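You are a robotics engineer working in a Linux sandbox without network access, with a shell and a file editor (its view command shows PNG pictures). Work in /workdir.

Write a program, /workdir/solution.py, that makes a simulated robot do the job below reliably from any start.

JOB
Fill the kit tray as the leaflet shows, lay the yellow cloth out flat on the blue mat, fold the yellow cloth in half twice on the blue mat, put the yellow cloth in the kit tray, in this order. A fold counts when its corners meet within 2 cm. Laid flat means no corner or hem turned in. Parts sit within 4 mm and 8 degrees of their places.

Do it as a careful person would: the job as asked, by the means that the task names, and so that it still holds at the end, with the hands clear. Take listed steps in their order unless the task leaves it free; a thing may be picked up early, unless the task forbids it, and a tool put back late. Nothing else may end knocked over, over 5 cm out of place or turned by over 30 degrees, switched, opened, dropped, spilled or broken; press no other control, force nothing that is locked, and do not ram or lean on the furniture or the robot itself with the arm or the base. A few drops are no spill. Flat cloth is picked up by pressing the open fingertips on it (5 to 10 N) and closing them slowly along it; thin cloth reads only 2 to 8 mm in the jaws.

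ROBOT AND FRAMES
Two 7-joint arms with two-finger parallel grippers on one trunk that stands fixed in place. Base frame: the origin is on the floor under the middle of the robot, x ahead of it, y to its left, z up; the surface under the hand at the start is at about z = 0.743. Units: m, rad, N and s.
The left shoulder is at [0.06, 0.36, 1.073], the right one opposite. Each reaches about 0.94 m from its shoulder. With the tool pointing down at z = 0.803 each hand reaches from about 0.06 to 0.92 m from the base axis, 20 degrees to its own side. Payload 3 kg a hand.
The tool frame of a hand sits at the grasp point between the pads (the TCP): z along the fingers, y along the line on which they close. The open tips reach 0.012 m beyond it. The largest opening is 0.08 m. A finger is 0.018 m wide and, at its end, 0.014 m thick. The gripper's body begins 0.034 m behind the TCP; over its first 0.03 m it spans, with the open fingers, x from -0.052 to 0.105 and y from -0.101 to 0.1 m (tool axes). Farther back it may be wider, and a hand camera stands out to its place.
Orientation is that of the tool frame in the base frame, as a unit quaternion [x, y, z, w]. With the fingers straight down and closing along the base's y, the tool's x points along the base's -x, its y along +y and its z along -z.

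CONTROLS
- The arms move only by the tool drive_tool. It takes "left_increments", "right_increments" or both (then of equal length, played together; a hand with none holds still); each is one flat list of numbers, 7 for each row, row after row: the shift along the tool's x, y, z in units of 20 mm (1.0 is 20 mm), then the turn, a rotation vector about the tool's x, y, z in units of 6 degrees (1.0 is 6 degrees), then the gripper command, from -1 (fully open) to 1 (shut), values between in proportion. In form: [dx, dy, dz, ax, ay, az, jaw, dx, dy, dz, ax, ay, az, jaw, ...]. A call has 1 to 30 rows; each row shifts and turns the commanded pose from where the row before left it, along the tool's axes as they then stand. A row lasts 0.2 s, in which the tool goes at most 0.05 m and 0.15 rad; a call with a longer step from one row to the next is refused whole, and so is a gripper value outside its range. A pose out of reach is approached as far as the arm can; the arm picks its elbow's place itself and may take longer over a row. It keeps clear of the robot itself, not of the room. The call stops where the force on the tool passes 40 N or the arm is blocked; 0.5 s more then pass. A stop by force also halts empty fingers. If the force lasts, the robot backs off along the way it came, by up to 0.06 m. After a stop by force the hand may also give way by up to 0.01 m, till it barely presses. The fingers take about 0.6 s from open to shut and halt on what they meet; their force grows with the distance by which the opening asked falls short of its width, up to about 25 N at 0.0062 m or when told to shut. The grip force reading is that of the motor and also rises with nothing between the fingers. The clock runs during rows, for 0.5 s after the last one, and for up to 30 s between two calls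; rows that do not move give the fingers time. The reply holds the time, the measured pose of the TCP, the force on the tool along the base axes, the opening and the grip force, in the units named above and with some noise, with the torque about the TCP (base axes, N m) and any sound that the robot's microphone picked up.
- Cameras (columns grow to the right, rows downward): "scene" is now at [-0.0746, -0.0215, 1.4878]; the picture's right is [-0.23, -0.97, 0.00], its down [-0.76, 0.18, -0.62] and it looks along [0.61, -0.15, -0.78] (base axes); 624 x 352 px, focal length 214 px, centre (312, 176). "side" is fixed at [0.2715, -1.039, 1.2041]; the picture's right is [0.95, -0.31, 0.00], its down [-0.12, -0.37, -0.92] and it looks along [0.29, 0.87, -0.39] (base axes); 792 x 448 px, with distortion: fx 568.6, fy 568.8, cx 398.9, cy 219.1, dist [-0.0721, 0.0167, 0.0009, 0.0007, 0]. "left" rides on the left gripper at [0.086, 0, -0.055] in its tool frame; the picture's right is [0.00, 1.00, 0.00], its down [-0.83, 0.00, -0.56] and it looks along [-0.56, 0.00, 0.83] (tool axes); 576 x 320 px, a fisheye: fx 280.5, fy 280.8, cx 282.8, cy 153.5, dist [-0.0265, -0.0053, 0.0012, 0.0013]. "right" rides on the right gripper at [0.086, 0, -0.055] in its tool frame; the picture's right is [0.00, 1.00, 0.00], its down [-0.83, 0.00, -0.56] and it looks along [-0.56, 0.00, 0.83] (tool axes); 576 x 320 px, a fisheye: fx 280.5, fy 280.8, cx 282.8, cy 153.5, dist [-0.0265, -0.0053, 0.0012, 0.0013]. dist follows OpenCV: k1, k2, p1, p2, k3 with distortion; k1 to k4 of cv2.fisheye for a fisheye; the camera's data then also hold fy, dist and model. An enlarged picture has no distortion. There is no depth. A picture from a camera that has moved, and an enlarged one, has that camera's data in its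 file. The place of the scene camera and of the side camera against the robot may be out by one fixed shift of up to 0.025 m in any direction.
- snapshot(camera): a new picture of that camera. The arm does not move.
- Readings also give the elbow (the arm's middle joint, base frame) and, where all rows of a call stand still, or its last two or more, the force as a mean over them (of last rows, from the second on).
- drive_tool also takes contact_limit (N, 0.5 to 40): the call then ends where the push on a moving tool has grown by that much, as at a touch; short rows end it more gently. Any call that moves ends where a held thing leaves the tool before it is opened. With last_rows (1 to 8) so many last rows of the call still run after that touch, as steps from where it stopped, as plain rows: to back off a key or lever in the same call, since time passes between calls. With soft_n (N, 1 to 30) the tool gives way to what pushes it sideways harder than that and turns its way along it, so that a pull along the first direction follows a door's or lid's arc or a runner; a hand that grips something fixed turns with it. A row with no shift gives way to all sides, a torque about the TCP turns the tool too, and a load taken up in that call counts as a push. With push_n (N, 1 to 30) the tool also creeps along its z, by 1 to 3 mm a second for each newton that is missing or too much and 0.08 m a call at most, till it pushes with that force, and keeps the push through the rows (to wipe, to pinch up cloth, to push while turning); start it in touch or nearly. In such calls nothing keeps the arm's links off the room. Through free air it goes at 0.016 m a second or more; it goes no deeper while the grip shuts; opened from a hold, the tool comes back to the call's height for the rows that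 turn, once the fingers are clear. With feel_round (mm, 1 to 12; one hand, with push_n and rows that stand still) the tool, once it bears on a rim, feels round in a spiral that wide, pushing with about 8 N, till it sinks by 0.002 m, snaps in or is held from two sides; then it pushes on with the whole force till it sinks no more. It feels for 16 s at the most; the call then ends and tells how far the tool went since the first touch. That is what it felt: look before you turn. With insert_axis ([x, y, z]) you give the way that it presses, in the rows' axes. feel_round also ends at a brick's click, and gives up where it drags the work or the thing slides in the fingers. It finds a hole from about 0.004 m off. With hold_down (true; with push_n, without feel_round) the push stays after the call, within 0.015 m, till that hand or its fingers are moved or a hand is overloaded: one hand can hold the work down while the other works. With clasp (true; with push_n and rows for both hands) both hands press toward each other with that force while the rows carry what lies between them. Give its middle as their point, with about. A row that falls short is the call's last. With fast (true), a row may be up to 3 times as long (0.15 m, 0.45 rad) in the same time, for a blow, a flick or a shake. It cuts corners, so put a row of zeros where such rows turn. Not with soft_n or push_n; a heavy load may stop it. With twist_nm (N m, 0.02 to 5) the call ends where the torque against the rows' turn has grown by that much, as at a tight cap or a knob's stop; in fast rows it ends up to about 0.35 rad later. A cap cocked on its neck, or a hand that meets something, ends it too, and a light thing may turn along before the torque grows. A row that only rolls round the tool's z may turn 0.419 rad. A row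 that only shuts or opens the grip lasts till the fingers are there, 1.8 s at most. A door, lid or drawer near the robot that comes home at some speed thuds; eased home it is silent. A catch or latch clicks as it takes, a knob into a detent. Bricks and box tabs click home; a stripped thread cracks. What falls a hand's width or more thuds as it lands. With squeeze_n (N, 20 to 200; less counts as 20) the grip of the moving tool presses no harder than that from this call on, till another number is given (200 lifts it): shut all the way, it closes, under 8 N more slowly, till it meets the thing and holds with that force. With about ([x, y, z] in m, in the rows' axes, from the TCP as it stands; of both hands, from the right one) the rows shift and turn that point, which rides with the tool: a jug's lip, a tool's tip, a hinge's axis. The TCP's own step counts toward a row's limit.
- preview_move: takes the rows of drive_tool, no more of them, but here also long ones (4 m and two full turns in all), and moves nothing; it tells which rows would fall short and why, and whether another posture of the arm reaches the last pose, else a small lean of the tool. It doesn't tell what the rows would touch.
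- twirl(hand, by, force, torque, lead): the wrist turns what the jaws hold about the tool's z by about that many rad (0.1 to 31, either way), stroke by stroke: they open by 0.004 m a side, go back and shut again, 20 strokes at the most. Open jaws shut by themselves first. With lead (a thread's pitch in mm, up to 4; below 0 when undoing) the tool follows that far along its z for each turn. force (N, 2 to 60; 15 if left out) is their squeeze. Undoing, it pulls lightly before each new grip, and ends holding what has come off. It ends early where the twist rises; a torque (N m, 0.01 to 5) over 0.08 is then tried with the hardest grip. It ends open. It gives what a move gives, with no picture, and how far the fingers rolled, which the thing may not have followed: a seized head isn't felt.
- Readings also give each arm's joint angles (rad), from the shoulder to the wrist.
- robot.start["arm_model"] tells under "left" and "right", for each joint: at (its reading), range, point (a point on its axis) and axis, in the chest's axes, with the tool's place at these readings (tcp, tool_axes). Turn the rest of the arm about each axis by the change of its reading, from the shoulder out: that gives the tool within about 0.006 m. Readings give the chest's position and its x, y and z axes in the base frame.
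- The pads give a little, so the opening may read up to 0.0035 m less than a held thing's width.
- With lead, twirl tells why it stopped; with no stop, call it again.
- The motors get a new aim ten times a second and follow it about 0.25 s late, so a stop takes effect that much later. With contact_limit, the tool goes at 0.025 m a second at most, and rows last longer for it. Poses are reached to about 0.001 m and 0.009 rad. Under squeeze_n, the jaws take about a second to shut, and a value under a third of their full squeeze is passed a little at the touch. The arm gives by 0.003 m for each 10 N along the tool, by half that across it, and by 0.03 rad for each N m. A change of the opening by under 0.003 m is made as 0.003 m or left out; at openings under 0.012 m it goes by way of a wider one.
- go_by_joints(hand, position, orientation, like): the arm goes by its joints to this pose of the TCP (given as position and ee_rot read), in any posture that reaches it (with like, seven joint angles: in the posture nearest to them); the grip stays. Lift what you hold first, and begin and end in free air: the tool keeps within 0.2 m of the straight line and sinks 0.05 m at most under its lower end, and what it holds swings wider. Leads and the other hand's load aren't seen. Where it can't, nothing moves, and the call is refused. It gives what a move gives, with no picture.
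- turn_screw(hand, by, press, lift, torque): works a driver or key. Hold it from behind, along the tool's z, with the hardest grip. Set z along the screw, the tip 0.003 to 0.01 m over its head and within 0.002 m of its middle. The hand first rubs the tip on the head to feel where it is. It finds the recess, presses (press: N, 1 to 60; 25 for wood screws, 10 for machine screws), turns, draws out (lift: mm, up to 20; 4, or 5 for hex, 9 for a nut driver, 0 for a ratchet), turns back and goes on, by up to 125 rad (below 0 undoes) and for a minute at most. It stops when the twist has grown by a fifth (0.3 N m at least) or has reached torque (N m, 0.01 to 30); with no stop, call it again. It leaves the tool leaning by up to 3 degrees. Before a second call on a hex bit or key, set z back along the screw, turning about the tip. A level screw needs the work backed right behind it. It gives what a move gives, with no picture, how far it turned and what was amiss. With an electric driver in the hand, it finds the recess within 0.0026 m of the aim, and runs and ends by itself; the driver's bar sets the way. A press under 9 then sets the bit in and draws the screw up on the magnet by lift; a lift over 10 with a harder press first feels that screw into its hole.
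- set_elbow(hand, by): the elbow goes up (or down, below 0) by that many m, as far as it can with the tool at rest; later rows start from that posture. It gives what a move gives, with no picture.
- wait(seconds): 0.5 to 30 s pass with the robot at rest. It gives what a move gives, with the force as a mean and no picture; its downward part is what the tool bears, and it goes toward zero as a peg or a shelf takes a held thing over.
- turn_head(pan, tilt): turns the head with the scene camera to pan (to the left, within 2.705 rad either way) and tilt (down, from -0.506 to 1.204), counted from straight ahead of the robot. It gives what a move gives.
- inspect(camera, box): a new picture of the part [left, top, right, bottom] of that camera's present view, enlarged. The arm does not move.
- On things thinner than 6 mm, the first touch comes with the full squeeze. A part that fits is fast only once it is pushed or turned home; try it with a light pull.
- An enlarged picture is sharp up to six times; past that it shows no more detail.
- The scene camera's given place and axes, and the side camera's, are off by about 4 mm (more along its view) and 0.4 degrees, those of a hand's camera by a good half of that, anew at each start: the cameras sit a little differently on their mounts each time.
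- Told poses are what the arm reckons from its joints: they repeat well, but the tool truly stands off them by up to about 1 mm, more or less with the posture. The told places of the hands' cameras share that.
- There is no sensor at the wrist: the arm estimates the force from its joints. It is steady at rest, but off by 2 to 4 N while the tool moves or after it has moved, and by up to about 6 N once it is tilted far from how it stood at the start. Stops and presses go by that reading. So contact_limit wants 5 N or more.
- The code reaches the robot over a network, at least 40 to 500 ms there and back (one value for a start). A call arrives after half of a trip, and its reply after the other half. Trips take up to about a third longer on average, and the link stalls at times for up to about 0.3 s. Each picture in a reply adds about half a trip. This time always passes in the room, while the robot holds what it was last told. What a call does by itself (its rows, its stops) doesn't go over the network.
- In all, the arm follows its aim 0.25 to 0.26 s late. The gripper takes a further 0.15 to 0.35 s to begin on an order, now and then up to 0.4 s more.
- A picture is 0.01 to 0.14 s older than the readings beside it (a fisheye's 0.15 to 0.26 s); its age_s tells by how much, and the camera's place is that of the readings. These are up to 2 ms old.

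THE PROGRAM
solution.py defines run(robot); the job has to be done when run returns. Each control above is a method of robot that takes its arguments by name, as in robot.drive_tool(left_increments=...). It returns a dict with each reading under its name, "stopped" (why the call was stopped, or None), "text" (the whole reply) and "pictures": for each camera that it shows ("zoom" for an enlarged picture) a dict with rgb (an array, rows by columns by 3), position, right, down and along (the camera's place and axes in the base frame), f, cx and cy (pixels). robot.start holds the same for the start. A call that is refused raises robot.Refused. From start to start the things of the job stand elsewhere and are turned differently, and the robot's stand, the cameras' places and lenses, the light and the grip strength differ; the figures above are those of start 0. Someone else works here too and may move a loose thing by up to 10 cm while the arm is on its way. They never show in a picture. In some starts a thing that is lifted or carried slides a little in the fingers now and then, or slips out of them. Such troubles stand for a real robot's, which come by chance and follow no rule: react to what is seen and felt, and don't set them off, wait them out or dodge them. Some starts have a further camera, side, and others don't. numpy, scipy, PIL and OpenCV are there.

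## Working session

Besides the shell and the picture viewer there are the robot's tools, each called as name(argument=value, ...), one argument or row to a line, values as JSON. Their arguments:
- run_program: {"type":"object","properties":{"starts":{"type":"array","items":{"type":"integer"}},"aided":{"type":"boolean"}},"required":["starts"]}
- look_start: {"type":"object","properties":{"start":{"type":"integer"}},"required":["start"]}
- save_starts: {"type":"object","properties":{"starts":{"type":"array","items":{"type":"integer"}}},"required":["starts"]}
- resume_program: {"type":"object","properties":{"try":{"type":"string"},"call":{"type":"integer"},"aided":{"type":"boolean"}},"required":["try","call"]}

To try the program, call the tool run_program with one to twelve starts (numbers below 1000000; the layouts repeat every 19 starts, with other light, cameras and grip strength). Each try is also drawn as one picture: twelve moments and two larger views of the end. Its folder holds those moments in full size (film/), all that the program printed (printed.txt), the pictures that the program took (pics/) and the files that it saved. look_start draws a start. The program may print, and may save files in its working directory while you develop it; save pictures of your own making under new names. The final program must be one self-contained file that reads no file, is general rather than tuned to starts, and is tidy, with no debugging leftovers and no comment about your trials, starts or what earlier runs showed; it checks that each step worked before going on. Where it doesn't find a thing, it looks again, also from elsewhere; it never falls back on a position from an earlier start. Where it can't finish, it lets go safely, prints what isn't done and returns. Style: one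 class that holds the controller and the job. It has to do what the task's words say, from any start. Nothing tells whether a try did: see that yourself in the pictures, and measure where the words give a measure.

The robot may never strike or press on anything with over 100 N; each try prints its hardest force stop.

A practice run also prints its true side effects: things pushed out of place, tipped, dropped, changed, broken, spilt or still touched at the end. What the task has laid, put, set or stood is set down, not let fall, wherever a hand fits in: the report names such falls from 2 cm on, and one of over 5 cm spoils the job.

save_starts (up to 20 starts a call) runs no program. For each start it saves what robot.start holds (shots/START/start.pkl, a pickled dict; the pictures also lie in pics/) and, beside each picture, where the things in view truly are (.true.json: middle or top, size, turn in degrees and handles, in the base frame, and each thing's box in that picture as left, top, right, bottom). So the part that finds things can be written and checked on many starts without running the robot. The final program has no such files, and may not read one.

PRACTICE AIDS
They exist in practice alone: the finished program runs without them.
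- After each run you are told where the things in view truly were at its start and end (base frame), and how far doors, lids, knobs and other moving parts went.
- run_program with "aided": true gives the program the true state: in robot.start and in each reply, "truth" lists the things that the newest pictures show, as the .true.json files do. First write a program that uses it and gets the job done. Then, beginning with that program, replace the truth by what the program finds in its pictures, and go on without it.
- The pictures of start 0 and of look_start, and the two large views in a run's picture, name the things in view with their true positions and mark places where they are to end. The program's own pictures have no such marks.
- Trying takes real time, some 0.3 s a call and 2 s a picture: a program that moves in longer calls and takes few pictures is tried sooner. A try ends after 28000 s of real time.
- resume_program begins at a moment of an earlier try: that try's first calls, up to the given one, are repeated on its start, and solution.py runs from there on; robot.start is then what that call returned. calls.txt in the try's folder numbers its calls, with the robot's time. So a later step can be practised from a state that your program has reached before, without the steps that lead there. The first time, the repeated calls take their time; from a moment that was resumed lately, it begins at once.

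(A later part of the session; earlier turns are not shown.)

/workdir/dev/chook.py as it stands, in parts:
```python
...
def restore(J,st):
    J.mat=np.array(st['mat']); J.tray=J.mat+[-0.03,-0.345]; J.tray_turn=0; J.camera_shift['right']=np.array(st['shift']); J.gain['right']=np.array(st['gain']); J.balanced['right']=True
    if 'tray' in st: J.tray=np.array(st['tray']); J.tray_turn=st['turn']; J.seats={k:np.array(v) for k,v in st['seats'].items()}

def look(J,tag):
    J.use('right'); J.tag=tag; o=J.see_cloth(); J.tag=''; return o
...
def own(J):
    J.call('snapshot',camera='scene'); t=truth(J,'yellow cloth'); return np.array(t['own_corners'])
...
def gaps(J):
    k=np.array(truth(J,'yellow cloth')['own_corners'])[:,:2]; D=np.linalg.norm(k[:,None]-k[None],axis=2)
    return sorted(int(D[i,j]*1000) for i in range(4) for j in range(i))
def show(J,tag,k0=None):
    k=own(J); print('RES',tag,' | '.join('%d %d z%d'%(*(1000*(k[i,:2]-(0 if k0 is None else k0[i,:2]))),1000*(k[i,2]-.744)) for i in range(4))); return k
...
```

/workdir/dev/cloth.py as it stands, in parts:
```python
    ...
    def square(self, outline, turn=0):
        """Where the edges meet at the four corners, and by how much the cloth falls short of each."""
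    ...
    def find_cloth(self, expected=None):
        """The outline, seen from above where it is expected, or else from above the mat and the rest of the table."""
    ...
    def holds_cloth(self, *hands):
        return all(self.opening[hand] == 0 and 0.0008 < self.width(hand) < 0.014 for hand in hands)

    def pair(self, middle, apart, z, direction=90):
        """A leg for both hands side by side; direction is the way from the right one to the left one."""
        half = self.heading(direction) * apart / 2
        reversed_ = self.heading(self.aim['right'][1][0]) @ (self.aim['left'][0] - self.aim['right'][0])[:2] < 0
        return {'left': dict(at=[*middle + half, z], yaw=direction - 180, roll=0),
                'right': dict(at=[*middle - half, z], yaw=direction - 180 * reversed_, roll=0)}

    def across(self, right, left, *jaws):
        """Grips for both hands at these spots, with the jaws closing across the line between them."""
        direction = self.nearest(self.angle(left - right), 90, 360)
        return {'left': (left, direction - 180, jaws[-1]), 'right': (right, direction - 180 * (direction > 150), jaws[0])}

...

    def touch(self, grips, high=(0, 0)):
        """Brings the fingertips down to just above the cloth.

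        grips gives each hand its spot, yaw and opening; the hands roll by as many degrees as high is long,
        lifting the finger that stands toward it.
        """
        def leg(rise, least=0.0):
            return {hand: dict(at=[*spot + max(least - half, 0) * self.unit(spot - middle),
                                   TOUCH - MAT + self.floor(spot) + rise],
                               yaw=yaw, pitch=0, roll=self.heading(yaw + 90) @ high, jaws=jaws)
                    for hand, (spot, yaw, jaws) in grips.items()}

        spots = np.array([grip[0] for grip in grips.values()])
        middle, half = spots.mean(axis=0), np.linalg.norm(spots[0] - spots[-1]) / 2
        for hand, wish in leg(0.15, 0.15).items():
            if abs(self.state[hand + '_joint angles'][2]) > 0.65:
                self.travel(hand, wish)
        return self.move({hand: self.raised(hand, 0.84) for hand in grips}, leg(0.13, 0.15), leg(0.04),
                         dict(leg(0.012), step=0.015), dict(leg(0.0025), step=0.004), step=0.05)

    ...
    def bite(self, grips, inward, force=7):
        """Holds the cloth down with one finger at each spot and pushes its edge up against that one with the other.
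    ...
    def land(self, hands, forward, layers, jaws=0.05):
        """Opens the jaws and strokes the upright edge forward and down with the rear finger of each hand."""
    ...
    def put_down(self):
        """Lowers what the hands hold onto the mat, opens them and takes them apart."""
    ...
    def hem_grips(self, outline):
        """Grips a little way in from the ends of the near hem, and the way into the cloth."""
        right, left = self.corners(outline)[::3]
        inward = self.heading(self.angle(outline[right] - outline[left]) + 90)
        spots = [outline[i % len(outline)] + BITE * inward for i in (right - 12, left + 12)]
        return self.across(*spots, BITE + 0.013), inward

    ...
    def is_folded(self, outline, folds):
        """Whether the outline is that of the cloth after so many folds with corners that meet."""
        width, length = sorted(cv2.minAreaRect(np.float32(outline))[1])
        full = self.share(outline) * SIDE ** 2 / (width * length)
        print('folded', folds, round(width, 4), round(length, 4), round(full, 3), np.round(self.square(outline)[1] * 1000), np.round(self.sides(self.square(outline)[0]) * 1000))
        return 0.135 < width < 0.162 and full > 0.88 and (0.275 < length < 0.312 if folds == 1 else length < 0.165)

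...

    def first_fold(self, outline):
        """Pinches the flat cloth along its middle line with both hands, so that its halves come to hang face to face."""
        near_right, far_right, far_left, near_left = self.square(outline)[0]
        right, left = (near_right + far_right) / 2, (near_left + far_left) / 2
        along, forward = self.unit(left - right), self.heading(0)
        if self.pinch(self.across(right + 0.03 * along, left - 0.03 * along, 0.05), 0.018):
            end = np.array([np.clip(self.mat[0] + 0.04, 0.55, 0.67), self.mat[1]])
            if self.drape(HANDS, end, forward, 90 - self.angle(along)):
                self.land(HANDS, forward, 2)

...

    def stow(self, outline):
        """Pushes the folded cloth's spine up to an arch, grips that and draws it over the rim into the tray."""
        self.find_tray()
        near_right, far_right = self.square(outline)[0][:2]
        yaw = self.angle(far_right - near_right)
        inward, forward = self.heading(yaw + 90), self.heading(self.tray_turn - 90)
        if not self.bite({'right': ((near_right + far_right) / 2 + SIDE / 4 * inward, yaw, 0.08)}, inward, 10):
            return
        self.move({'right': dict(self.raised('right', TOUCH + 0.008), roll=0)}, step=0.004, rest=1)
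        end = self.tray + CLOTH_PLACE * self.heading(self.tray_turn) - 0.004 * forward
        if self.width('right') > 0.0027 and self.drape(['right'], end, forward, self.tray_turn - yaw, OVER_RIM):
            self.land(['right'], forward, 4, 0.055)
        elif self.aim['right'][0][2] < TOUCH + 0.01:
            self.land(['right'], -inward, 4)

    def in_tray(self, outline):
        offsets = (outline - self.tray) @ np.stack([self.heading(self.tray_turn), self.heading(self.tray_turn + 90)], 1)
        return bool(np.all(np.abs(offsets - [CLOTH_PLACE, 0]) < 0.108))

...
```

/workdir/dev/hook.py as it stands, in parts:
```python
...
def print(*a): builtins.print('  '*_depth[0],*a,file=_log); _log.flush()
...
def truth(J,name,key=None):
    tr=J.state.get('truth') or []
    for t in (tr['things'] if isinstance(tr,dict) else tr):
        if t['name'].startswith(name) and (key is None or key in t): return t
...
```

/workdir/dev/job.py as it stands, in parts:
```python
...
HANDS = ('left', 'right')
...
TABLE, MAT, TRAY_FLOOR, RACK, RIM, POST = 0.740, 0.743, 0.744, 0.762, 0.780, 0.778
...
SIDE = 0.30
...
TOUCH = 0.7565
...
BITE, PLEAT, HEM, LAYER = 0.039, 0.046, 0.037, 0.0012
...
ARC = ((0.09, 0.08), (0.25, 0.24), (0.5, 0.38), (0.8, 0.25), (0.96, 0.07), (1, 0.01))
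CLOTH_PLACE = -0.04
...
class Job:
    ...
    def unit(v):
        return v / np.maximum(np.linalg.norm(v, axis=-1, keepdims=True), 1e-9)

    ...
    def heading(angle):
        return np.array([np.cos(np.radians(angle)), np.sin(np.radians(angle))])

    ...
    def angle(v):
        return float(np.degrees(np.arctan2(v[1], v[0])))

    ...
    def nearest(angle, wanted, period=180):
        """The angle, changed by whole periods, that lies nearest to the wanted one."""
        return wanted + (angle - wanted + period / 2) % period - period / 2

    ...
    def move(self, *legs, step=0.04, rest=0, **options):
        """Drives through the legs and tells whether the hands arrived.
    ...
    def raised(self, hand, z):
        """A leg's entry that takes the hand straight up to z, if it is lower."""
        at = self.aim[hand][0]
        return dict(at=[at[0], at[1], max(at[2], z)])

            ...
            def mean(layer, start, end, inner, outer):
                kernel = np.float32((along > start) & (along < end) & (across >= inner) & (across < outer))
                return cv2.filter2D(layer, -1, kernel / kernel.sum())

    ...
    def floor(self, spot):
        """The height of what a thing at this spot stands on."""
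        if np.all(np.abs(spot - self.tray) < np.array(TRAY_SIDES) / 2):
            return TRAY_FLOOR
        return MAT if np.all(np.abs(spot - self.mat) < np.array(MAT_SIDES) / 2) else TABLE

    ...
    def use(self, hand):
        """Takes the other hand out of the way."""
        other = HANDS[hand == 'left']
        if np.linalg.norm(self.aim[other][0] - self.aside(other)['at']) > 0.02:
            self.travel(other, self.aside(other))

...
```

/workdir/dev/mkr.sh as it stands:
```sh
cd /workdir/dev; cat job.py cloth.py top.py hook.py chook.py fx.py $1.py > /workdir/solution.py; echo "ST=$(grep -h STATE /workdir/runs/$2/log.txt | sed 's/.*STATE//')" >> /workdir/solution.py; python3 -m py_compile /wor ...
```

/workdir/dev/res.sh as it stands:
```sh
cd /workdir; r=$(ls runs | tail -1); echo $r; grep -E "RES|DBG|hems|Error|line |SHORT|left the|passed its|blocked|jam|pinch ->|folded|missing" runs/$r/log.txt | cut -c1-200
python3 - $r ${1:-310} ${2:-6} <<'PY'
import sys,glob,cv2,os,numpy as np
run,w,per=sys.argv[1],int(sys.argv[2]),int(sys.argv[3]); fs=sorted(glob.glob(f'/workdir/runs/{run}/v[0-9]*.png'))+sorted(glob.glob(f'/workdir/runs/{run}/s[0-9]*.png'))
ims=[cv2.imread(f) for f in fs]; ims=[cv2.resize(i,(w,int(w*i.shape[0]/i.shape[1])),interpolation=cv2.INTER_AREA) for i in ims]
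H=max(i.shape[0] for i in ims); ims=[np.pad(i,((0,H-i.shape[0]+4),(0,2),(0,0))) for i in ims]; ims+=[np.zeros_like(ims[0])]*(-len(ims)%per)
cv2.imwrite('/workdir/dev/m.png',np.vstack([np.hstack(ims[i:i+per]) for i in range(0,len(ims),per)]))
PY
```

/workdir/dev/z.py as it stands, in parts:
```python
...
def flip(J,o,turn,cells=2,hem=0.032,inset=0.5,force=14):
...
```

```bash
cd /workdir; cat dev/hook.py dev/chook.py; echo ------; cat dev/z.py; sed -n 262,272p dev/cloth.py
```

```text
import builtins, functools, traceback, pickle, time as _time
_log=open('log.txt','w'); _depth=[0]
def print(*a): builtins.print('  '*_depth[0],*a,file=_log); _log.flush()
def _f(v):
    if isinstance(v,np.ndarray): return str(np.round(v,4).tolist()) if v.size<14 else f'arr{v.shape}'
    if isinstance(v,(float,np.floating)): return '%.4g'%v
    if isinstance(v,dict): return 'pic' if 'rgb' in v else '{'+','.join(f'{k}:{_f(x)}' for k,x in v.items())+'}'
    if isinstance(v,(list,tuple)): return '('+','.join(_f(x) for x in v)+')' if len(v)<12 else f'list{len(v)}'
    return 'fn' if callable(v) else str(v)
def trace(*names):
    for n in names:
        raw=Job.__dict__[n]; static=isinstance(raw,staticmethod); f=raw.__func__ if static else raw
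        def w(self,*a,_f0=f,_n=n,_s=static,**k):
            print(f'{_n}',*map(_f,a),f"t={self.state['time']:.0f} c={self.ncall}"); _depth[0]+=1
            try: r=_f0(*a,**k) if _s else _f0(self,*a,**k)
            finally: _depth[0]-=1
            if r is not None: print(f' {_n} ->',_f(r))
            return r
        setattr(Job,n,w)
Job.ncall=0
_call=Job.call
def call(self,name,**k):
    r=_call(self,name,**k); self.ncall+=name!='preview_move'
    if name not in('snapshot','inspect') and (r.get('stopped') or 'push_n' in k or 'contact_limit' in k):
        hs=[h for h in HANDS if h+'_increments' in k]
        print('~',self.ncall,{a:b for a,b in k.items() if 'incr' not in a},(r['stopped'] or '')[:75],*[f"{h[0]}{r[h+'_position']} F{r[h+'_contact_force']} w{r[h+'_gripper_width']}" for h in hs])
        if 'feel_round' in k: print(r['text'][:400])
    return r
Job.call=call
_move=Job.move
def move(self,*l,**k):
    r=_move(self,*l,**k)
    if not r and not self.state['stopped']: print('SHORT',_f(l[-1]),self.state['left_position'],self.state['right_position'])
    return r
Job.move=move
_peak=Job.peak
def peak(s,g):
    r=_peak(s,g); print('peak',_f(r)); return r
Job.peak=staticmethod(peak)
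def truth(J,name,key=None):
    tr=J.state.get('truth') or []
    for t in (tr['things'] if isinstance(tr,dict) else tr):
        if t['name'].startswith(name) and (key is None or key in t): return t
def run(robot):
    J=Job(robot); t0=_time.time()
    try: dev(J)
    except Exception: _depth[0]=0; print(traceback.format_exc()); builtins.print('EXC',traceback.format_exc()[-200:])
    print('end t',J.state['time'],'calls',J.ncall,'real',round(_time.time()-t0))

Job.nv=0; Job.tag=''
def spread(t):
    k=np.array(t['own_corners'])[:,:2]; D=np.linalg.norm(k[:,None]-k[None],axis=2)
    return [round(D[i,j]*1000) for i,j in((0,1),(2,3),(1,2),(0,3),(0,2),(1,3))]
_outline=Job.outline
def outline(self,pic,centre,*a,**k):
    r=_outline(self,pic,centre,*a,**k); t=truth(self,'yellow cloth'); c=self.mat+[0,0.04] if abs(centre[1]-self.mat[1])<0.2 else centre
    self.dc=c; g=self.grid(c,0.27,0.001); im=np.ascontiguousarray(np.uint8(np.clip(self.plan(pic,g,CLOTH_TOP),0,255))[::-1,::-1,::-1])
    if t:
        for i,kk in enumerate(t['own_corners']): q=px(self,kk); cv2.circle(im,q,4,(0,0,255),1); cv2.putText(im,str(i),(q[0]+6,q[1]),0,0.9,(0,0,255),2)
    area=0 if r is None else cv2.contourArea(np.float32(r))/0.09
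    self.nv+=1; cv2.putText(im,f"{self.nv} {self.tag} {area:.2f}",(5,32),0,1.1,(255,255,255),2); self.im=im; cv2.imwrite(f'v{self.nv:02d}.png',im)
    print(f'VIEW {self.nv} {self.tag} c={self.ncall} area {area:.3f}',t and (t['lies_open'],spread(t),t['top_z']),'j3',self.state['left_joint angles'][2],self.state['right_joint angles'][2])
    pickle.dump(dict(outline=r,truth=t,mat=self.mat,pic={**pic,'rgb':np.uint8(np.clip(pic['rgb'],0,255))}),open(f'o{self.nv:02d}.pkl','wb'))
    return r
Job.outline=outline
def px(J,k): return (int((J.dc[1]+0.27-k[1])*1000),int((J.dc[0]+0.27-k[0])*1000))
_pinch=Job.pinch
def pinch(self,grips,*a,**k):
    if self.nv:
        for h,(p,yaw,jaws) in grips.items(): d=self.heading(yaw+90)*jaws/2; cv2.line(self.im,px(self,p-d),px(self,p+d),(0,255,0),3)
        cv2.imwrite(f'v{self.nv:02d}.png',self.im)
    r=_pinch(self,grips,*a,**k); print('pinch ->',r,[self.width(h) for h in grips]); return r
Job.pinch=pinch
def clear_parts(J):
    P=[truth(J,c+(' tape' if c==TAPE else ' service')) for c in PARTS]
    J.use('right'); J.find_mat(); J.tray=J.mat+[-0.03,-0.345]; J.tray_turn=0; J.seats={'yellow':J.tray+[0.11,-0.0145]}
    J.calibrate('right',[*J.seats['yellow'],RACK],lambda p,g:J.seat_score(p,'yellow',g),90); J.use('left')
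    J.cloth_cells=np.zeros((0,2)); J.parts={c:np.array(t['centre'][:2]) for c,t in zip(PARTS,P) if t}
    for i,c in enumerate(list(J.parts)):
        p=J.parts[c]; yaw=J.free_yaw('left',c); del J.parts[c]; z=0.76 if c==TAPE else 0.774; q=np.array([max(J.mat[0]-0.17,0.36)+0.06*i,J.mat[1]+0.68])
        L=lambda p,z,**k:{'left':dict(at=[*p,z],**k)}
        J.move(L(p,0.86,yaw=yaw,pitch=0,jaws=0.08 if c==TAPE else 0.044),dict(L(p,z),step=0.03),{'left':dict(jaws=0)},step=0.05,rest=2)
        J.move(L(p,0.85),L(np.maximum(p,[0.36,-1]),0.85),L(q,0.85,yaw=-90),L(q,z+0.006),{'left':dict(jaws=0.08)},L(q,0.87),step=0.05)
    print('STATE',dict(mat=J.mat.tolist(),shift=J.camera_shift['right'].tolist(),gain=J.gain['right'].tolist()))
def restore(J,st):
    J.mat=np.array(st['mat']); J.tray=J.mat+[-0.03,-0.345]; J.tray_turn=0; J.camera_shift['right']=np.array(st['shift']); J.gain['right']=np.array(st['gain']); J.balanced['right']=True
    if 'tray' in st: J.tray=np.array(st['tray']); J.tray_turn=st['turn']; J.seats={k:np.array(v) for k,v in st['seats'].items()}

def look(J,tag):
    J.use('right'); J.tag=tag; o=J.see_cloth(); J.tag=''; return o
def area(o): return cv2.contourArea(np.float32(o))/0.09

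def find(J):
    o=look(J,'T1')
    if o is None or o[:,1].mean()>J.mat[1]+0.17:
        c=J.mat+[0.1,0.3] if o is None else o.mean(0); J.use('left'); o=J.see_cloth('left',c-J.mat)
    return o
def state(run):
    import ast
    return ast.literal_eval([l for l in open(f'/workdir/runs/{run}/log.txt') if 'STATE' in l][0].split('STATE')[1].strip())
Job.ns=0
def closeup(J,p,tag,yaw=0,pitch=-10):
    pic=J.close_look('right',[*p,0.745],yaw,pitch,jaws=0.08); im=np.ascontiguousarray(np.uint8(np.clip(pic['rgb'],0,255))[...,::-1]); t=truth(J,'yellow cloth')
    if t:
        for i,k in enumerate(t['own_corners']): q=tuple(int(v) for v in J.project(pic,k)); cv2.circle(im,q,5,(0,0,255),1)
    h,w=im.shape[:2]; s=min(h,w)//3; im=cv2.resize(im[h//2-s:h//2+s,w//2-s:w//2+s],(300,300)); cv2.putText(im,tag,(5,25),0,0.8,(255,255,255),2); J.ns+=1; cv2.imwrite(f's{J.ns:02d}.png',im)
def own(J):
    J.call('snapshot',camera='scene'); t=truth(J,'yellow cloth'); return np.array(t['own_corners'])
Job.debug=lambda J,tag:None
def sidecam(J,tag,p,half=0.2,cam='scene'):
    sc=dict(J.call('snapshot',camera=cam)['pictures'][cam]); H,W=sc['rgb'].shape[:2]
    p=np.array(p,float); u=J.project(sc,p); r=half/np.linalg.norm(p-sc['position'])*sc['f']
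    box=[int(np.clip(v,0,m)) for v,m in zip([u[0]-r,u[1]-r,u[0]+r,u[1]+r],[W,H,W,H])]
    im=np.ascontiguousarray(J.call('inspect',camera=cam,box=box)['pictures']['zoom']['rgb'][...,::-1]); t=truth(J,'yellow cloth')
    h,w=im.shape[:2]; s=min(h,w)//2; im=cv2.resize(im[h//2-s:h//2+s,w//2-s:w//2+s],(400,400))
    cv2.putText(im,tag,(10,24),0,0.8,(0,0,255),2); J.ns+=1; cv2.imwrite(f's{J.ns:02d}.png',im); print(tag,J.position('left'),J.position('right'),t and t['own_corners'])

for _n in ('unroll','smooth','turn_over','unfold'):
    def _w(self,o,*a,_f0=getattr(Job,_n),_n=_n):
        r=_f0(self,o,*a); self.tag=_n[:2]+(str(a[0]) if a else ''); return r
    setattr(Job,_n,_w)
def gaps(J):
    k=np.array(truth(J,'yellow cloth')['own_corners'])[:,:2]; D=np.linalg.norm(k[:,None]-k[None],axis=2)
    return sorted(int(D[i,j]*1000) for i in range(4) for j in range(i))
def show(J,tag,k0=None):
    k=own(J); print('RES',tag,' | '.join('%d %d z%d'%(*(1000*(k[i,:2]-(0 if k0 is None else k0[i,:2]))),1000*(k[i,2]-.744)) for i in range(4))); return k
def prof(J,tag,hands=HANDS,box=(208,170,358,300)):
    ims=[]
    for h in hands:
        pic=J.call('inspect',camera=h,box=list(box))['pictures']['zoom']; im=np.ascontiguousarray(pic['rgb'][...,::-1]); t=truth(J,'yellow cloth')
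        if t:
            for k in t['own_corners']: q=tuple(int(v) for v in np.clip(J.project(pic,k),-999,9999)); cv2.circle(im,q,5,(0,0,255),2)
        im=cv2.resize(im,(460,int(460*im.shape[0]/im.shape[1])),interpolation=cv2.INTER_AREA); ims.append(im[:,::-1] if h=="left" else im)
    im=np.ascontiguousarray(np.vstack([i[40:40+460//len(ims)] if len(ims)>1 else i for i in ims])); cv2.putText(im,tag,(5,24),0,0.8,(0,0,255),2); J.ns+=1; cv2.imwrite(f's{J.ns:02d}.png',im)
------
def raw(J,tag):
    pic=J.picture('right'); im=np.ascontiguousarray(np.uint8(np.clip(pic['rgb'],0,255))[...,::-1]); t=truth(J,'yellow cloth')
    if t:
        for k in t['own_corners']: q=tuple(int(v) for v in np.clip(J.project(pic,k),-999,9999)); cv2.circle(im,q,4,(0,0,255),1)
    cv2.putText(im,f"{tag} {J.width('right')}",(5,24),0,0.8,(0,0,255),2); J.ns+=1; cv2.imwrite(f's{J.ns:02d}.png',im)
    pickle.dump(dict(truth=t,tag=tag,at=J.position('right'),pic={**pic,'rgb':np.uint8(np.clip(pic['rgb'],0,255))}),open(f'r{J.ns:02d}.pkl','wb')); return pic
def zfold(J,o,turn,cells=2,over=0.015):
    nr,fr,fl,nl=J.square(o,turn)[0]; a=J.angle(fl+nl-fr-nr); d=J.heading(a); mid=(fl+nl)/2; D=cells*0.01875; L=0.3-D
    J.bite({'right':(mid-(D+0.0015)*d,a-90,min(D+0.0145,0.08))},-d,14,1.5); raw(J,'shut'); _dbg(J,'shut')
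    R=lambda p,z,**k:{'right':dict(at=[*p,TOUCH+z],**k)}
    J.secure(['right'],0.0055); J.move({'right':dict(J.raised('right',TOUCH+0.01),roll=0)},step=0.004); here=J.aim['right'][0][:2]; _dbg(J,'lifted')
    Y=J.heading(90); base=np.array([J.mat[0]-0.03,J.mat[1]-0.15])
    J.move(R(here-0.06*d,0.14),R(here-0.1*d,L+0.02),R(base+0.38*Y,L+0.03,yaw=0),step=0.03,rest=2); _dbg(J,'hang')
    J.move(*[R(base+y*Y,z*L) for y,z in((0.35,1.04),(0.26,0.82),(0.18,0.56),(0.08,0.38),(0,0.33))],rest=1); _dbg(J,'back'); raw(J,'back')
    k=own(J); k=k[np.argsort(k[:,2])[:2],:2]; E=k.mean(0); print('RES free corners',np.round(k*1000).tolist())
    pic=J.picture('right'); o=J.outline(pic,J.mat); pts=o[o[:,1]>E[1]-0.04]; (c,s,t)=cv2.minAreaRect(np.float32(pts)); t=J.nearest(t,0,90); d=J.heading(t+90); n=J.heading(t)
    E=(pts@d).max()*d+((pts@n).max()+(pts@n).min())/2*n; print('RES end',E,t,s); top=0.15-D
    J.move(*[R(E-(0.15-top*np.cos(np.radians(b)))*d,top*np.sin(np.radians(b))*0.95,yaw=t) for b in(110,80,50,30)],step=0.02,rest=1); _dbg(J,'over'); raw(J,'over')
    J.move(R(E-(D-over)*d,0.035),R(E-(D-over)*d,0.025),R(E-D*d,0.008),step=0.01,rest=1); _dbg(J,'down'); raw(J,'down')
    J.land(['right'],d,3); sidecam(J,'free',[*E-0.075*d,0.75],0.14); o=look(J,'f2'); _isf(J,o,2); print('RES f2',gaps(J)); show(J,'f2')
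    return o
def flip(J,o,turn,cells=2,hem=0.032,inset=0.5,force=14):
    nr,fr,fl,nl=J.square(o,turn)[0]; a=J.angle(fl+nl-fr-nr); d=-J.heading(a); mid=nl+inset*(fl-nl); E=nr+inset*(fr-nr); D=cells*0.01875
    J.bite({'right':(mid+(D+0.0015)*d,a-90,min(D+0.0145,0.08))},d,force,1.5); raw(J,'shut'); _dbg(J,'shut')
    R=lambda p,z,**k:{'right':dict(at=[*p,TOUCH+z],**k)}
    J.secure(['right'],0.0055); J.move({'right':dict(J.raised('right',TOUCH+0.01),roll=0)},step=0.004); here=J.aim['right'][0][:2]; _dbg(J,'lifted')
    T=E-hem*d; Lg=np.linalg.norm(T-here); arc=[R(here+(1-np.cos(b))/2*(T-here),0.008+0.33*Lg*np.sin(b)) for b in np.radians(np.arange(20,181,20))]
    J.move(*arc[:5],step=0.02,rest=1); _dbg(J,'top'); raw(J,'top')
    J.move(*arc[5:7],step=0.02,rest=1); _dbg(J,'over'); raw(J,'over')
    J.move(*arc[7:],step=0.02,rest=1); _dbg(J,'down'); raw(J,'down')
    J.land(['right'],d,3); sidecam(J,'free',[*E-0.075*d,0.75],0.14); o=look(J,'f2'); _isf(J,o,2); print('RES f2',gaps(J)); show(J,'f2')
    return o
def rp(J,tag,box=(218,160,348,290)): prof(J,f"{tag} {J.width('right')}",['right'],box)
def slowbite(J,spot,inward,jaws,force,tilt,stages=(0.034,0.026,0.016,0.0)):
    yaw=J.nearest(J.angle(inward)+90,50); J.touch({'right':(spot-inward*jaws/2,yaw,jaws)},inward*tilt)
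    leg=lambda w,rows:{'right':dict(at=[*spot-w/2*inward,J.aim['right'][0][2]],jaws=w),'rows':rows}
    J.move(leg(jaws,6),push_n=force); rp(J,'press')
    for w in stages:
        J.move(leg(w,2),rest=3,push_n=force); rp(J,f'{w}')
    J.move({'right':dict(J.raised('right',TOUCH+0.01),roll=0)},step=0.004); rp(J,'up'); _dbg(J,'lifted')
def bites(J):
    o=look(J,'a'); nr,fr,fl,nl=J.square(o,60)[0]; d=-J.heading(J.angle(fl+nl-fr-nr))
    slowbite(J,(fl+nl)/2+0.039*d,d,0.052,7,1.2); J.land(['right'],-d,2); o=look(J,'b'); show(J,'b')
    nr,fr,fl,nl=J.square(o,60)[0]; d=J.heading(J.angle(fl+nl-fr-nr))
    slowbite(J,(fr+nr)/2+0.056*d,d,0.068,7,1.2,(0.05,0.036,0.02,0)); J.land(['right'],-d,2); o=look(J,'c'); show(J,'c')
ARC=((0.09,0.08),(0.25,0.24),(0.5,0.38),(0.8,0.25),(0.96,0.07),(1,0.01))
def bite2(J,grips,inward,force=7,tilt=1.2):
    jaws=grips['right'][2]
    if not J.touch({h:(s-inward*jaws/2,y,jaws) for h,(s,y,_) in grips.items()},tilt*inward): return False
    leg=lambda rows,w,j:{**{h:dict(at=[*s-w/2*inward,J.aim[h][0][2]],jaws=j) for h,(s,_,_) in grips.items()},'rows':rows}
    n=int((jaws-0.013)/0.0033); st=(jaws-0.013)/n
    J.move(leg(5,jaws,jaws),leg(1,jaws,jaws-st),leg(n-1,0.013+st,0.013),leg(1,0.013,0.013),leg(1,0.013,0),leg(2,0.004,0),rest=4,push_n=force)
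    return True
def flip2(J,o,turn,hem=0.032,inset=0.5,force=7):
    nr,fr,fl,nl=J.square(o,turn)[0]; a=J.angle(fl+nl-fr-nr); d=-J.heading(a); mid=nl+inset*(fl-nl); E=nr+inset*(fr-nr)
    bite2(J,{'right':(mid+0.039*d,a-90,0.048)},d,force); raw(J,'shut'); _dbg(J,'shut')
    R=lambda p,z,**k:{'right':dict(at=[*p,TOUCH+z],**k)}
    J.secure(['right'],0.0055); here=J.aim['right'][0][:2]
    T=E-hem*d; Lg=np.linalg.norm(T-here); arc=[R(here+s*(T-here),0.006+z*Lg,roll=0) for s,z in ARC]
    J.move(*arc[:3],step=0.02,rest=1); _dbg(J,'top'); raw(J,'top')
    J.move(*arc[3:4],step=0.02,rest=1); _dbg(J,'over'); raw(J,'over')
    J.move(*arc[4:],step=0.02,rest=1); _dbg(J,'down'); raw(J,'down')
    J.land(['right'],d,3); sidecam(J,'free',[*E-0.075*d,0.75],0.14); o=look(J,'f2'); _isf(J,o,2); print('RES f2',gaps(J)); rel(J,'f2',E,d)
    return o
def rel(J,tag,E,d):
    k=own(J); n=J.heading(J.angle(d)+90); print('RES',tag,' | '.join('%d %d z%d'%(1000*(q[:2]-E)@d,1000*(q[:2]-E)@n,1000*(q[2]-.744)) for q in k))
    # ------------------------------------------------------------------ laying the cloth flat

    def fetch(self, outline):
        """Brings the cloth from the tray, or from beside it, to the middle of the mat."""
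        spots = np.vstack([outline[::5] + share * (outline.mean(axis=0) - outline[::5]) for share in (0.25, 0.6, 0.9)])
        in_tray = np.abs(spots - self.tray - [CLOTH_PLACE, 0]).max(axis=1) < 0.055
        spots = spots[in_tray | self.clear('right', spots)]
        if not len(spots):
            raise LookupError('the cloth lies where no hand can pinch it')
        self.use('right')
        if self.pinch({'right': (spots[np.argmax(spots[:, 1])], 0, PLEAT)}):
```

```bash
cd /workdir; sed -n 296,378p dev/job.py; for s in 51 52 54 55 56 57 58 59 64; do echo == $s; grep -E "DBG|CORNERS|RES f" runs/104_start$s/log.txt | cut -c1-170; done
```

```text
                       for layer in (vivid, self.tint(picture['rgb'], 'grey')))
        offsets = self.grid((0, 0), 0.036, cell)
        scores = []
        for direction in range(0, 360, 10):
            along, across = offsets @ self.heading(direction), np.abs(offsets @ self.heading(direction + 90))

            def mean(layer, start, end, inner, outer):
                kernel = np.float32((along > start) & (along < end) & (across >= inner) & (across < outer))
                return cv2.filter2D(layer, -1, kernel / kernel.sum())

            body = np.minimum(mean(vivid, -0.02, -0.008, 0, 0.01), mean(vivid, -0.002, 0.014, 0, 0.008))
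            outside = (mean(vivid, -0.02, 0.01, 0.012, 0.018) + mean(vivid, -0.03, -0.021, 0, 0.011)
                       + mean(vivid, 0.015, 0.026, 0.008, 0.014)) / 3
            ends = (mean(grey, -0.025, -0.02, 0, 0.01) + mean(grey, 0.02, 0.025, 0, 0.004)) / 2
            scores.append((0.6 * (body - outside) + 0.8 * ends * np.minimum(2 * body, 1)) * free)
        direction = int(np.argmax([score.max() for score in scores]))
        return *self.peak(scores[direction], grid), 10 * direction

    def tape_score(self, picture, grid, floor):
        cell = grid[1, 0, 0] - grid[0, 0, 0]
        top = self.plan(picture, grid, floor + TAPE_HEIGHT, self.tint(picture['rgb'], TAPE))
        return (self.ring_mean(top, cell, 0.021, TAPE_RADIUS) - self.ring_mean(top, cell, 0.013, 0.020)
                - 0.3 * self.ring_mean(top, cell, TAPE_RADIUS, 0.034))

    def part_score(self, picture, colour, grid, floor):
        if colour == TAPE:
            return self.tape_score(picture, grid, floor)
        return self.fuse_score(picture, colour, grid, floor)

    def seat_score(self, picture, colour, grid):
        """How well the ring of this colour, or for the tape the post, fits the picture at each cell."""
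        cell = grid[1, 0, 0] - grid[0, 0, 0]
        bright = picture['rgb'].max(axis=2) / 130
        if colour == TAPE:
            top = self.plan(picture, grid, POST, self.tint(picture['rgb'], 'grey') * bright)
            return self.ring_mean(top, cell, 0.009, 0.013) - self.ring_mean(top, cell, 0.013, 0.017)
        ring = self.plan(picture, grid, RACK, self.tint(picture['rgb'], colour) * bright)
        return (self.ring_mean(ring, cell, 0.012, 0.0165) - 0.5 * self.ring_mean(ring, cell, 0.008, 0.012)
                - 0.5 * self.ring_mean(ring, cell, 0.0165, 0.021))

    @staticmethod
    def steepest(hand, spot, near, far):
        """The pitch that has the camera look down on the spot as steeply as the arm's reach allows."""
        return float(np.interp(np.linalg.norm(spot[:2] - SHOULDER[hand]), [near, far], [-30, -4]))

    def overview(self, hand, spot, box=None, distance=0.47):
        """A picture from high above the spot."""
        view = self.viewpoint([*spot, TABLE], distance, 0, self.steepest(hand, spot, 1.07 - distance, 0.82))
        self.travel(hand, dict(view, jaws=0.08))
        self.move({hand: view})
        picture = self.picture(hand, box)
        if self.mat is not None and not self.balanced[hand]:
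            self.balance(hand, picture)
        return picture

    def close_look(self, hand, point, yaw, pitch, **jaws):
        """An enlarged picture of the point from near by."""
        view = dict(self.viewpoint(point, CLOSE, yaw, pitch), **jaws)
        legs = [{hand: self.raised(hand, 0.85)}]
        if abs(yaw - self.aim[hand][1][0]) > 45 and min(pitch, self.aim[hand][1][1]) < -10:
            legs += [{hand: dict(pitch=0)}, {hand: dict(view, pitch=0)}]
        self.move(*legs, {hand: view}, rest=2)
        return self.picture(hand, CLOSE_BOX)

    def find_rectangle(self, colour, z, sides, spots):
        """Looks from above one spot after the other till the whole rectangle is seen."""
        for spot in spots:
            for _ in range(2):
                picture = self.overview('right', spot)
                found = self.rectangle(picture, colour, z, sides)
                if found is not None and np.linalg.norm(found[0] - spot) < 0.12:
                    return found
                grid = self.grid(spot, 0.45, 0.005)
                share = self.ring_mean(self.plan(picture, grid, z, self.tint(picture['rgb'], colour)), 0.005, 0, 0.15)
                middle, score = self.peak(share, grid)
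                if score < 0.4:
                    break
                spot = middle if found is None else found[0]
        raise LookupError(f'nothing {colour} of {sides[0]} by {sides[1]} m is to be seen')

    def find_mat(self):
        """Finds the mat, and once more in balanced colours."""
        self.mat, _ = self.find_rectangle('blue', MAT, MAT_SIDES, np.array([(0.58, -0.07), (0.45, -0.2), (0.65, 0.05)]))
== 51
 RES flat 0.98 289 411 t 293 c 117
   DBG up [0.002, 0.002] -16 -156 z51 | -16 136 z36 | 9 152 z38 | 5 -137 z19
   DBG down [0.002, 0.002] -113 -159 z0 | -132 135 z8 | -100 150 z0 | -115 -142 z0
 RES f1 T [17, 35] c 134
 CORNERS 1 2 -155 z0 | -16 139 z8 | 15 154 z0 | 0 -138 z0
== 52
 RES flat 0.98 281 401 t 695 c 290
   DBG up [0.0018, 0.0018] 9 -147 z35 | -28 -122 z45 | -14 154 z54 | 1 143 z35
   DBG down [0.0018, 0.0018] -127 -150 z0 | -122 -130 z17 | -112 156 z9 | -127 144 z0
 RES f1 T [15, 20] c 307
 CORNERS 1 -1 -153 z0 | 3 -133 z17 | 4 148 z8 | -7 138 z0
== 54
 RES flat 0.97 291 408 t 583 c 243
   DBG up [0.0023, 0.002] 6 -149 z34 | 19 -129 z35 | 5 164 z70 | -5 138 z34
   DBG down [0.0023, 0.002] -128 -152 z0 | -126 -130 z0 | -85 165 z0 | -131 139 z0
 RES f1 T [12, 20] c 260
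 CORNERS 1 -19 -151 z1 | -17 -139 z0 | 24 153 z2 | 11 138 z0
== 55
 RES flat 0.98 286 398 t 327 c 132
   DBG up [0.0019, 0.0019] -9 152 z34 | -27 -132 z42 | 3 -149 z31 | 14 140 z35
   DBG down [0.0019, 0.0019] -132 151 z6 | -123 -136 z19 | -127 -146 z4 | -99 144 z0
 RES f1 T [9, 31] c 149
 CORNERS 1 -10 148 z7 | -4 -140 z18 | -7 -149 z4 | 21 141 z0
== 56
 RES flat 0.98 282 402 t 375 c 148
   DBG up [0.0019, 0.0019] 3 -148 z34 | 11 143 z41 | -17 145 z34 | -14 -144 z34
   DBG down [0.0019, 0.0019] -124 -153 z6 | -132 142 z0 | -132 145 z0 | -129 -147 z5
 RES f1 T [2, 5] c 165
 CORNERS 1 4 -149 z6 | -3 146 z0 | -3 148 z0 | 3 -144 z6
== 57
 RES flat 0.99 284 403 t 406 c 170
   DBG up [0.0021, 0.0021] 2 158 z64 | -14 -132 z34 | 0 -153 z52 | 28 128 z41
   DBG down [0.0021, 0.0021] -112 157 z0 | -129 -136 z7 | -102 -157 z6 | -113 136 z0
 RES f1 F [20, 22] c 187
 CORNERS 1 10 156 z0 | -14 -137 z7 | -1 -155 z7 | 4 136 z1
== 58
 RES flat 0.97 287 405 t 638 c 252
   DBG up [0.0028, 0.0022] -21 158 z51 | -3 130 z35 | -4 -159 z63 | -19 -132 z36
   DBG down [0.0029, 0.0022] -116 158 z0 | -110 136 z0 | -91 -159 z5 | -132 -133 z0
 RES f1 F [21, 43] c 269
 CORNERS 1 -9 157 z0 | -4 136 z0 | 25 -158 z5 | -12 -135 z0
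== 59
 RES flat 0.98 284 410 t 557 c 234
   DBG up [0.0019, 0.0018] 5 146 z35 | 0 -147 z35 | 0 -143 z36 | -25 138 z35
   DBG down [0.0019, 0.0018] -119 152 z0 | -130 -144 z1 | -134 -140 z1 | -125 147 z0
 RES f1 T [5, 7] c 251
 CORNERS 1 7 148 z0 | -3 -148 z2 | -6 -144 z2 | 2 143 z0
== 64
 RES flat 0.98 288 412 t 331 c 127
   DBG up [0.0019, 0.0021] -3 147 z32 | -14 -145 z33 | 6 -147 z34 | 4 142 z33
   DBG down [0.0019, 0.0021] -132 148 z7 | -130 -146 z7 | -127 -149 z0 | -128 142 z4
 RES f1 T [4, 6] c 144
 CORNERS 1 -2 149 z7 | 0 -145 z7 | 2 -148 z0 | 1 144 z5
```

```bash
cd /workdir/dev; cp cloth.py cloth_old7.py; python3 - <<'E'
s=open('cloth.py').read()
a=s.index('    def first_fold(self, outline):'); b=s.index('    def stow(self, outline):')
new='''    def flip(self, grips, ends, inward, layers):
        """Takes an edge at the grips, carries it over in an arc and lays it down at the ends."""
        if not self.bite(grips, inward):
            return
        ways = {hand: (self.aim[hand][0][:2], end - HEM * inward) for hand, end in ends.items()}
        span = np.mean([np.linalg.norm(end - start) for start, end in ways.values()])
        self.debug('bit')
        self.move(*[{hand: dict(at=[*start + share * (end - start), TOUCH + 0.006 + rise * span], roll=0)
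                     for hand, (start, end) in ways.items()} for share, rise in ARC], step=0.02, rest=1)
        self.debug('down')
        if self.holds_cloth(*grips):
            self.land(list(grips), inward, layers)

    def first_fold(self, outline):
        """Lays the near hem on the far one, with a hand by each corner."""
        right, left = self.square(outline)[0][1:3]
        along = self.unit(left - right)
        grips, inward = self.hem_grips(outline)
        self.flip(grips, {'left': left - 0.026 * along, 'right': right + 0.026 * along}, inward, 2)

    def second_fold(self, outline):
        """Lays both layers of the strip's right end on the left end."""
        near_right, far_right, far_left, near_left = self.square(outline)[0]
        right, left = (near_right + far_right) / 2, (near_left + far_left) / 2
        inward = self.unit(left - right)
        self.use('right')
        self.flip({'right': (right + BITE * inward, self.angle(inward) - 90, BITE + 0.009)}, {'right': left}, inward, 3)

'''
open('cloth.py','w').write(s[:a]+new+s[b:])
E
cat > d4.py <<'E'
def chain(J,n=3):
    restore(J,ST); o=look(J,'flat'); k0=show(J,'flat')
    J.first_fold(o); J.put_down(); o=look(J,'f1'); J.is_folded(o,1); show(J,'f1',k0); print('RES c',J.ncall)
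    if n<2 or max(gaps(J)[:2])>25: return
    k0=own(J); J.second_fold(o); J.put_down(); o=look(J,'f2'); J.is_folded(o,2); show(J,'f2',k0); print('RES c',J.ncall)
    if n<3 or max(gaps(J))>30: return
    J.stow(o); J.put_down(); o=J.find_cloth(J.tray+[CLOTH_PLACE,0]); print('RES in tray',J.in_tray(o)); J.is_folded(o,3)
CLOSEUPS=False
def dev(J): chain(J)
E
sh mkr.sh d4 104_start51
```

```text
(no output)
```

resume_program(
  try="104_start51",
  call=117,
  aided=true,
)

```text
start 51: the program ran to its end; ended at 407 s after 56 calls; force stops 0; side effects: none; picture: runs/105_start51/film.png
truly, at the start (base frame, m): green service fuse middle [0.515, 0.286, 0.765], turned -145.0 degrees; red service fuse middle [0.492, 0.34, 0.765], turned 35.0 degrees; blue service fuse middle [0.385, 0.276, 0.765], turned 121.0 degrees; yellow service fuse middle [0.453, 0.168, 0.765], turned 53.0 degrees; purple tape roll middle [0.441, 0.429, 0.749], turned -129.0 degrees; yellow cloth middle [0.649, 0.293, 0.757], its own corners [[0.666, 0.39, 0.741], [0.646, 0.3, 0.741], [0.603, 0.157, 0.741], [0.578, 0.321, 0.742]], 26% lying open; blue mat top [0.56, -0.07, 0.743], turned -90.0 degrees; kit tray top [0.49, -0.415, 0.744], turned -90.0 degrees
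truly, at the end (base frame, m): green service fuse middle [0.558, 0.608, 0.765], turned 135.0 degrees; red service fuse middle [0.502, 0.61, 0.765], turned -20.0 degrees; blue service fuse middle [0.439, 0.609, 0.765], turned 46.0 degrees; yellow service fuse middle [0.381, 0.609, 0.765], turned -16.0 degrees; purple tape roll middle [0.627, 0.608, 0.749], turned 131.0 degrees; yellow cloth middle [0.491, -0.413, 0.75], its own corners [[0.553, -0.347, 0.752], [0.558, -0.333, 0.747], [0.561, -0.332, 0.747], [0.546, -0.359, 0.751]], 25% lying open; blue mat top [0.56, -0.07, 0.743], turned -90.0 degrees; kit tray top [0.49, -0.415, 0.744], turned -90.0 degrees; kit tray middle [0.53, -0.415, 0.76], turned -90.0 degrees
```

```bash
cd /workdir; sh dev/res.sh 400 4
```

```text
105_start51
 RES flat 399 -234 z0 | 388 62 z8 | 677 72 z11 | 690 -217 z11
 ~ 7 {'push_n': 7} stopped in row 17 (right hand): the held thing left the tool; the commanded l[0.4187, 0.038, 0.7567] F[-0.8, -1.3, -0.2] w0.013 r[0.4278, -0.2046, 0.7564] F[-0.4, 1.8, 1.3] w0.0127
 pinch -> True [0.0018, 0.0035]
 DBG bit [0.0018, 0.0035] 7 -142 z13 | -5 129 z23 | 245 153 z11 | 240 -140 z11
 DBG down [0.0018, 0.002] 3 -136 z20 | -3 125 z29 | 32 139 z11 | 25 -151 z11
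 folded 1 0.1505 0.3001 0.911 [-2. 11.  0.  3.] [144. 285. 146. 298.]
 RES f1 T [8, 20] c 20
 RES f1 284 25 z0 | 295 3 z2 | 14 -6 z4 | -18 -8 z2
 RES c 21
 jam [0.0085]
 pinch -> True [0.0022]
 DBG bit [0.0022] 60 -19 z23 | 66 247 z2 | 75 247 z4 | 29 -28 z20
 DBG down [0.0022] 62 26 z20 | 63 31 z2 | 71 29 z4 | 30 -25 z28
 folded 2 0.1462 0.1503 0.96 [4. 2. 3. 2.] [148. 143. 144. 146.]
 RES f2 T [16] c 37
 RES f2 2 273 z7 | 3 2 z0 | -1 -1 z1 | 3 289 z12
 RES c 38
 ~ 43 {'push_n': 10} stopped in row 26 (right hand): the held thing left the tool; the commanded r[0.615, -0.0102, 0.7576] F[-1.2, 0.1, 0.7] w0.011
 pinch -> True [0.0057]
 DBG up [0.0055] 72 56 z7 | 76 65 z0 | 80 63 z1 | 59 51 z4
 DBG down [0.0055] 66 90 z8 | 71 104 z4 | 74 105 z4 | 56 82 z7
 RES in tray True
 folded 3 0.1506 0.151 0.908 [-1.  2.  3.  6.] [147. 148. 153. 126.]
 RES f3 T [30] c 56
```

View /workdir/dev/m.png

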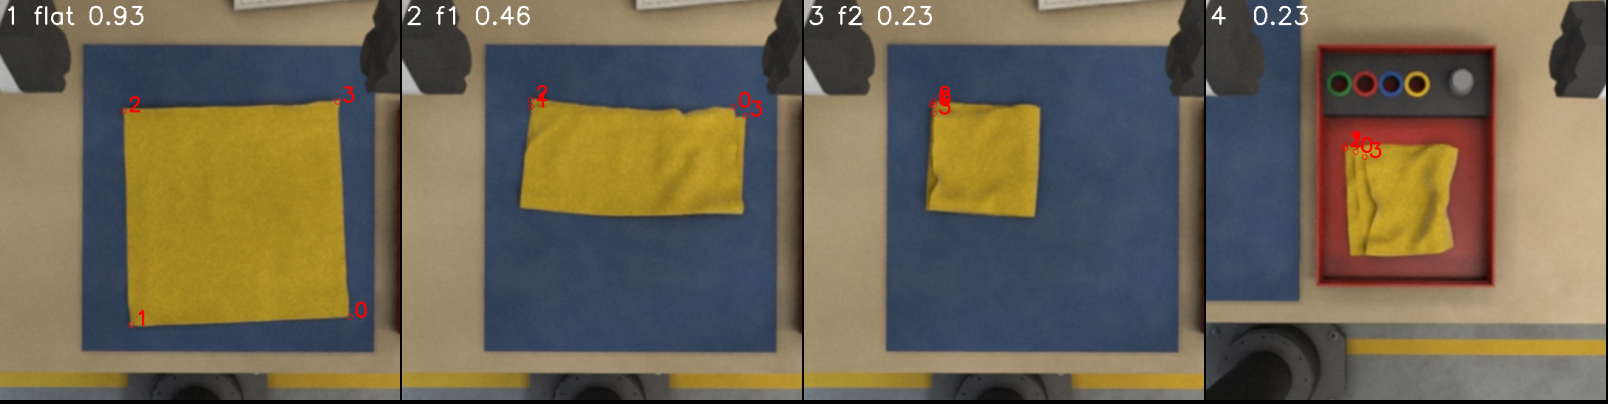

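```bash
cd /workdir/dev; grep VIEW ../runs/105_start51/log.txt | cut -c1-140; python3 - <<'E'
s=open('cloth.py').read()
a=s.index('    def first_fold(self, outline):'); b=s.index('    def second_fold(self, outline):')
new='''    def first_fold(self, outline):
        """Lays the far hem on the near one, with a hand by each corner."""
        near_right, far_right, far_left, near_left = self.square(outline)[0]
        along = self.unit(far_left - far_right)
        inward, inset = self.heading(self.angle(along) + 90), 0.024
        grips = self.across(far_right + inset * along + BITE * inward, far_left - inset * along + BITE * inward, BITE + 0.013)
        middle, half = (near_right + near_left) / 2, (SIDE / 2 - inset - 0.002) * self.unit(near_left - near_right)
        self.flip(grips, {'left': middle + half, 'right': middle - half}, inward, 2)

    def crease(self, right, left):
        """Presses on a fold with both hands and strokes along it, from its middle to its ends."""
        middle, direction = (left + right) / 2, self.angle(left - right)
        if self.touch(self.across(middle - 0.06 * self.heading(direction), middle + 0.06 * self.heading(direction), 0.0)):
            z = self.aim['left'][0][2]
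            self.move({'left': {}, 'right': {}, 'rows': 4}, self.pair(middle, SIDE - 0.025, z, direction), step=0.008, push_n=5)
        self.move({hand: self.raised(hand, 0.83) for hand in HANDS})

    def iron(self, spot, way, follow, layers):
        """Presses the shut fingertips on the cloth and opens them; if the hand follows, the rear one stays put."""
        if self.touch({'right': (spot, self.nearest(self.angle(way) + 90, 0), 0.0)}, layers=layers):
            self.move({'right': {}, 'rows': 4},
                      {'right': dict(at=self.aim['right'][0] + [*follow * 0.04 * way, 0], jaws=0.08), 'rows': 12},
                      rest=2, push_n=6)
        self.move({'right': self.raised('right', 0.84)})

'''
s=s[:a]+new+s[b:]
s=s.replace("def touch(self, grips, high=(0, 0)):","def touch(self, grips, high=(0, 0), layers=0):").replace("TOUCH - MAT + self.floor(spot) + rise],","TOUCH - MAT + self.floor(spot) + layers * LAYER + rise],")
open('cloth.py','w').write(s)
E
cat > d4.py <<'E'
def stage(J,tag,n,o=None):
    J.put_down(); o=look(J,tag) if n<3 else J.find_cloth(J.tray+[CLOTH_PLACE,0]); J.is_folded(o,n); print('RES',tag,'top',truth(J,'yellow cloth')['top_z'],'c',J.ncall); return o
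def chain(J,n=3):
    restore(J,ST); o=look(J,'flat'); k0=show(J,'flat')
    J.first_fold(o); o=stage(J,'f1',1); show(J,'f1',k0)
    nr,fr,fl,nl=J.square(o)[0]; d=J.unit(nr+nl-fr-fl); J.crease(fr+0.012*d,fl+0.012*d); o=stage(J,'cr',1)
    if n<2 or max(gaps(J)[:2])>25: return
    k0=own(J); J.second_fold(o); o=stage(J,'f2',2); show(J,'f2',k0)
    nr,fr,fl,nl=J.square(o)[0]; d=J.unit(nl+fl-fr-nr); J.iron((nr+fr)/2+0.011*d,J.unit(fr-nr),0,3); o=stage(J,'cr2',2)
    if n<3 or max(gaps(J))>30: return
    J.stow(o); o=stage(J,'tray',3)
    nr,fr,fl,nl=J.square(o)[0]; d=J.unit(nl+fl-fr-nr); J.iron((nr+fr)/2+0.022*d,d,1,3); o=stage(J,'ir',3)
CLOSEUPS=False
def dev(J): chain(J)
E
sed -i 's/grep -E "RES|DBG|/grep -E "CORNERS|RES|DBG|/' res.sh; sh mkr.sh d4 104_start51
```

```text
 VIEW 1 flat c=4 area 0.935 (0.98, [296, 289, 289, 291, 413, 411], 0.756) j3 0.016 0.499
 VIEW 2 f1 c=20 area 0.457 (0.5, [274, 291, 9, 20, 274, 290], 0.758) j3 -0.003 0.483
 VIEW 3 f2 c=37 area 0.235 (0.26, [3, 17, 6, 11, 6, 12], 0.763) j3 -0.003 0.503
 VIEW 4  c=56 area 0.229 (0.25, [15, 31, 3, 14, 17, 29], 0.774) j3 -0.003 0.045
```

resume_program(
  try="104_start51",
  call=117,
  aided=true,
)

```text
start 51: the program ran to its end; ended at 457 s after 83 calls; force stops 0; side effects: none; picture: runs/106_start51/film.png
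truly, at the start (base frame, m): green service fuse middle [0.515, 0.286, 0.765], turned -145.0 degrees; red service fuse middle [0.492, 0.34, 0.765], turned 35.0 degrees; blue service fuse middle [0.385, 0.276, 0.765], turned 121.0 degrees; yellow service fuse middle [0.453, 0.168, 0.765], turned 53.0 degrees; purple tape roll middle [0.441, 0.429, 0.749], turned -129.0 degrees; yellow cloth middle [0.649, 0.293, 0.757], its own corners [[0.666, 0.39, 0.741], [0.646, 0.3, 0.741], [0.603, 0.157, 0.741], [0.578, 0.321, 0.742]], 26% lying open; blue mat top [0.56, -0.07, 0.743], turned -90.0 degrees; kit tray top [0.49, -0.415, 0.744], turned -90.0 degrees
truly, at the end (base frame, m): green service fuse middle [0.558, 0.608, 0.765], turned 135.0 degrees; red service fuse middle [0.502, 0.61, 0.765], turned -20.0 degrees; blue service fuse middle [0.439, 0.609, 0.765], turned 46.0 degrees; yellow service fuse middle [0.381, 0.609, 0.765], turned -16.0 degrees; purple tape roll middle [0.627, 0.608, 0.749], turned 131.0 degrees; yellow cloth middle [0.484, -0.411, 0.75], its own corners [[0.416, -0.364, 0.772], [0.432, -0.335, 0.75], [0.412, -0.351, 0.745], [0.416, -0.348, 0.759]], 25% lying open; blue mat top [0.56, -0.07, 0.743], turned -90.0 degrees; kit tray top [0.49, -0.415, 0.744], turned -90.0 degrees; kit tray middle [0.53, -0.415, 0.76], turned -90.0 degrees
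```

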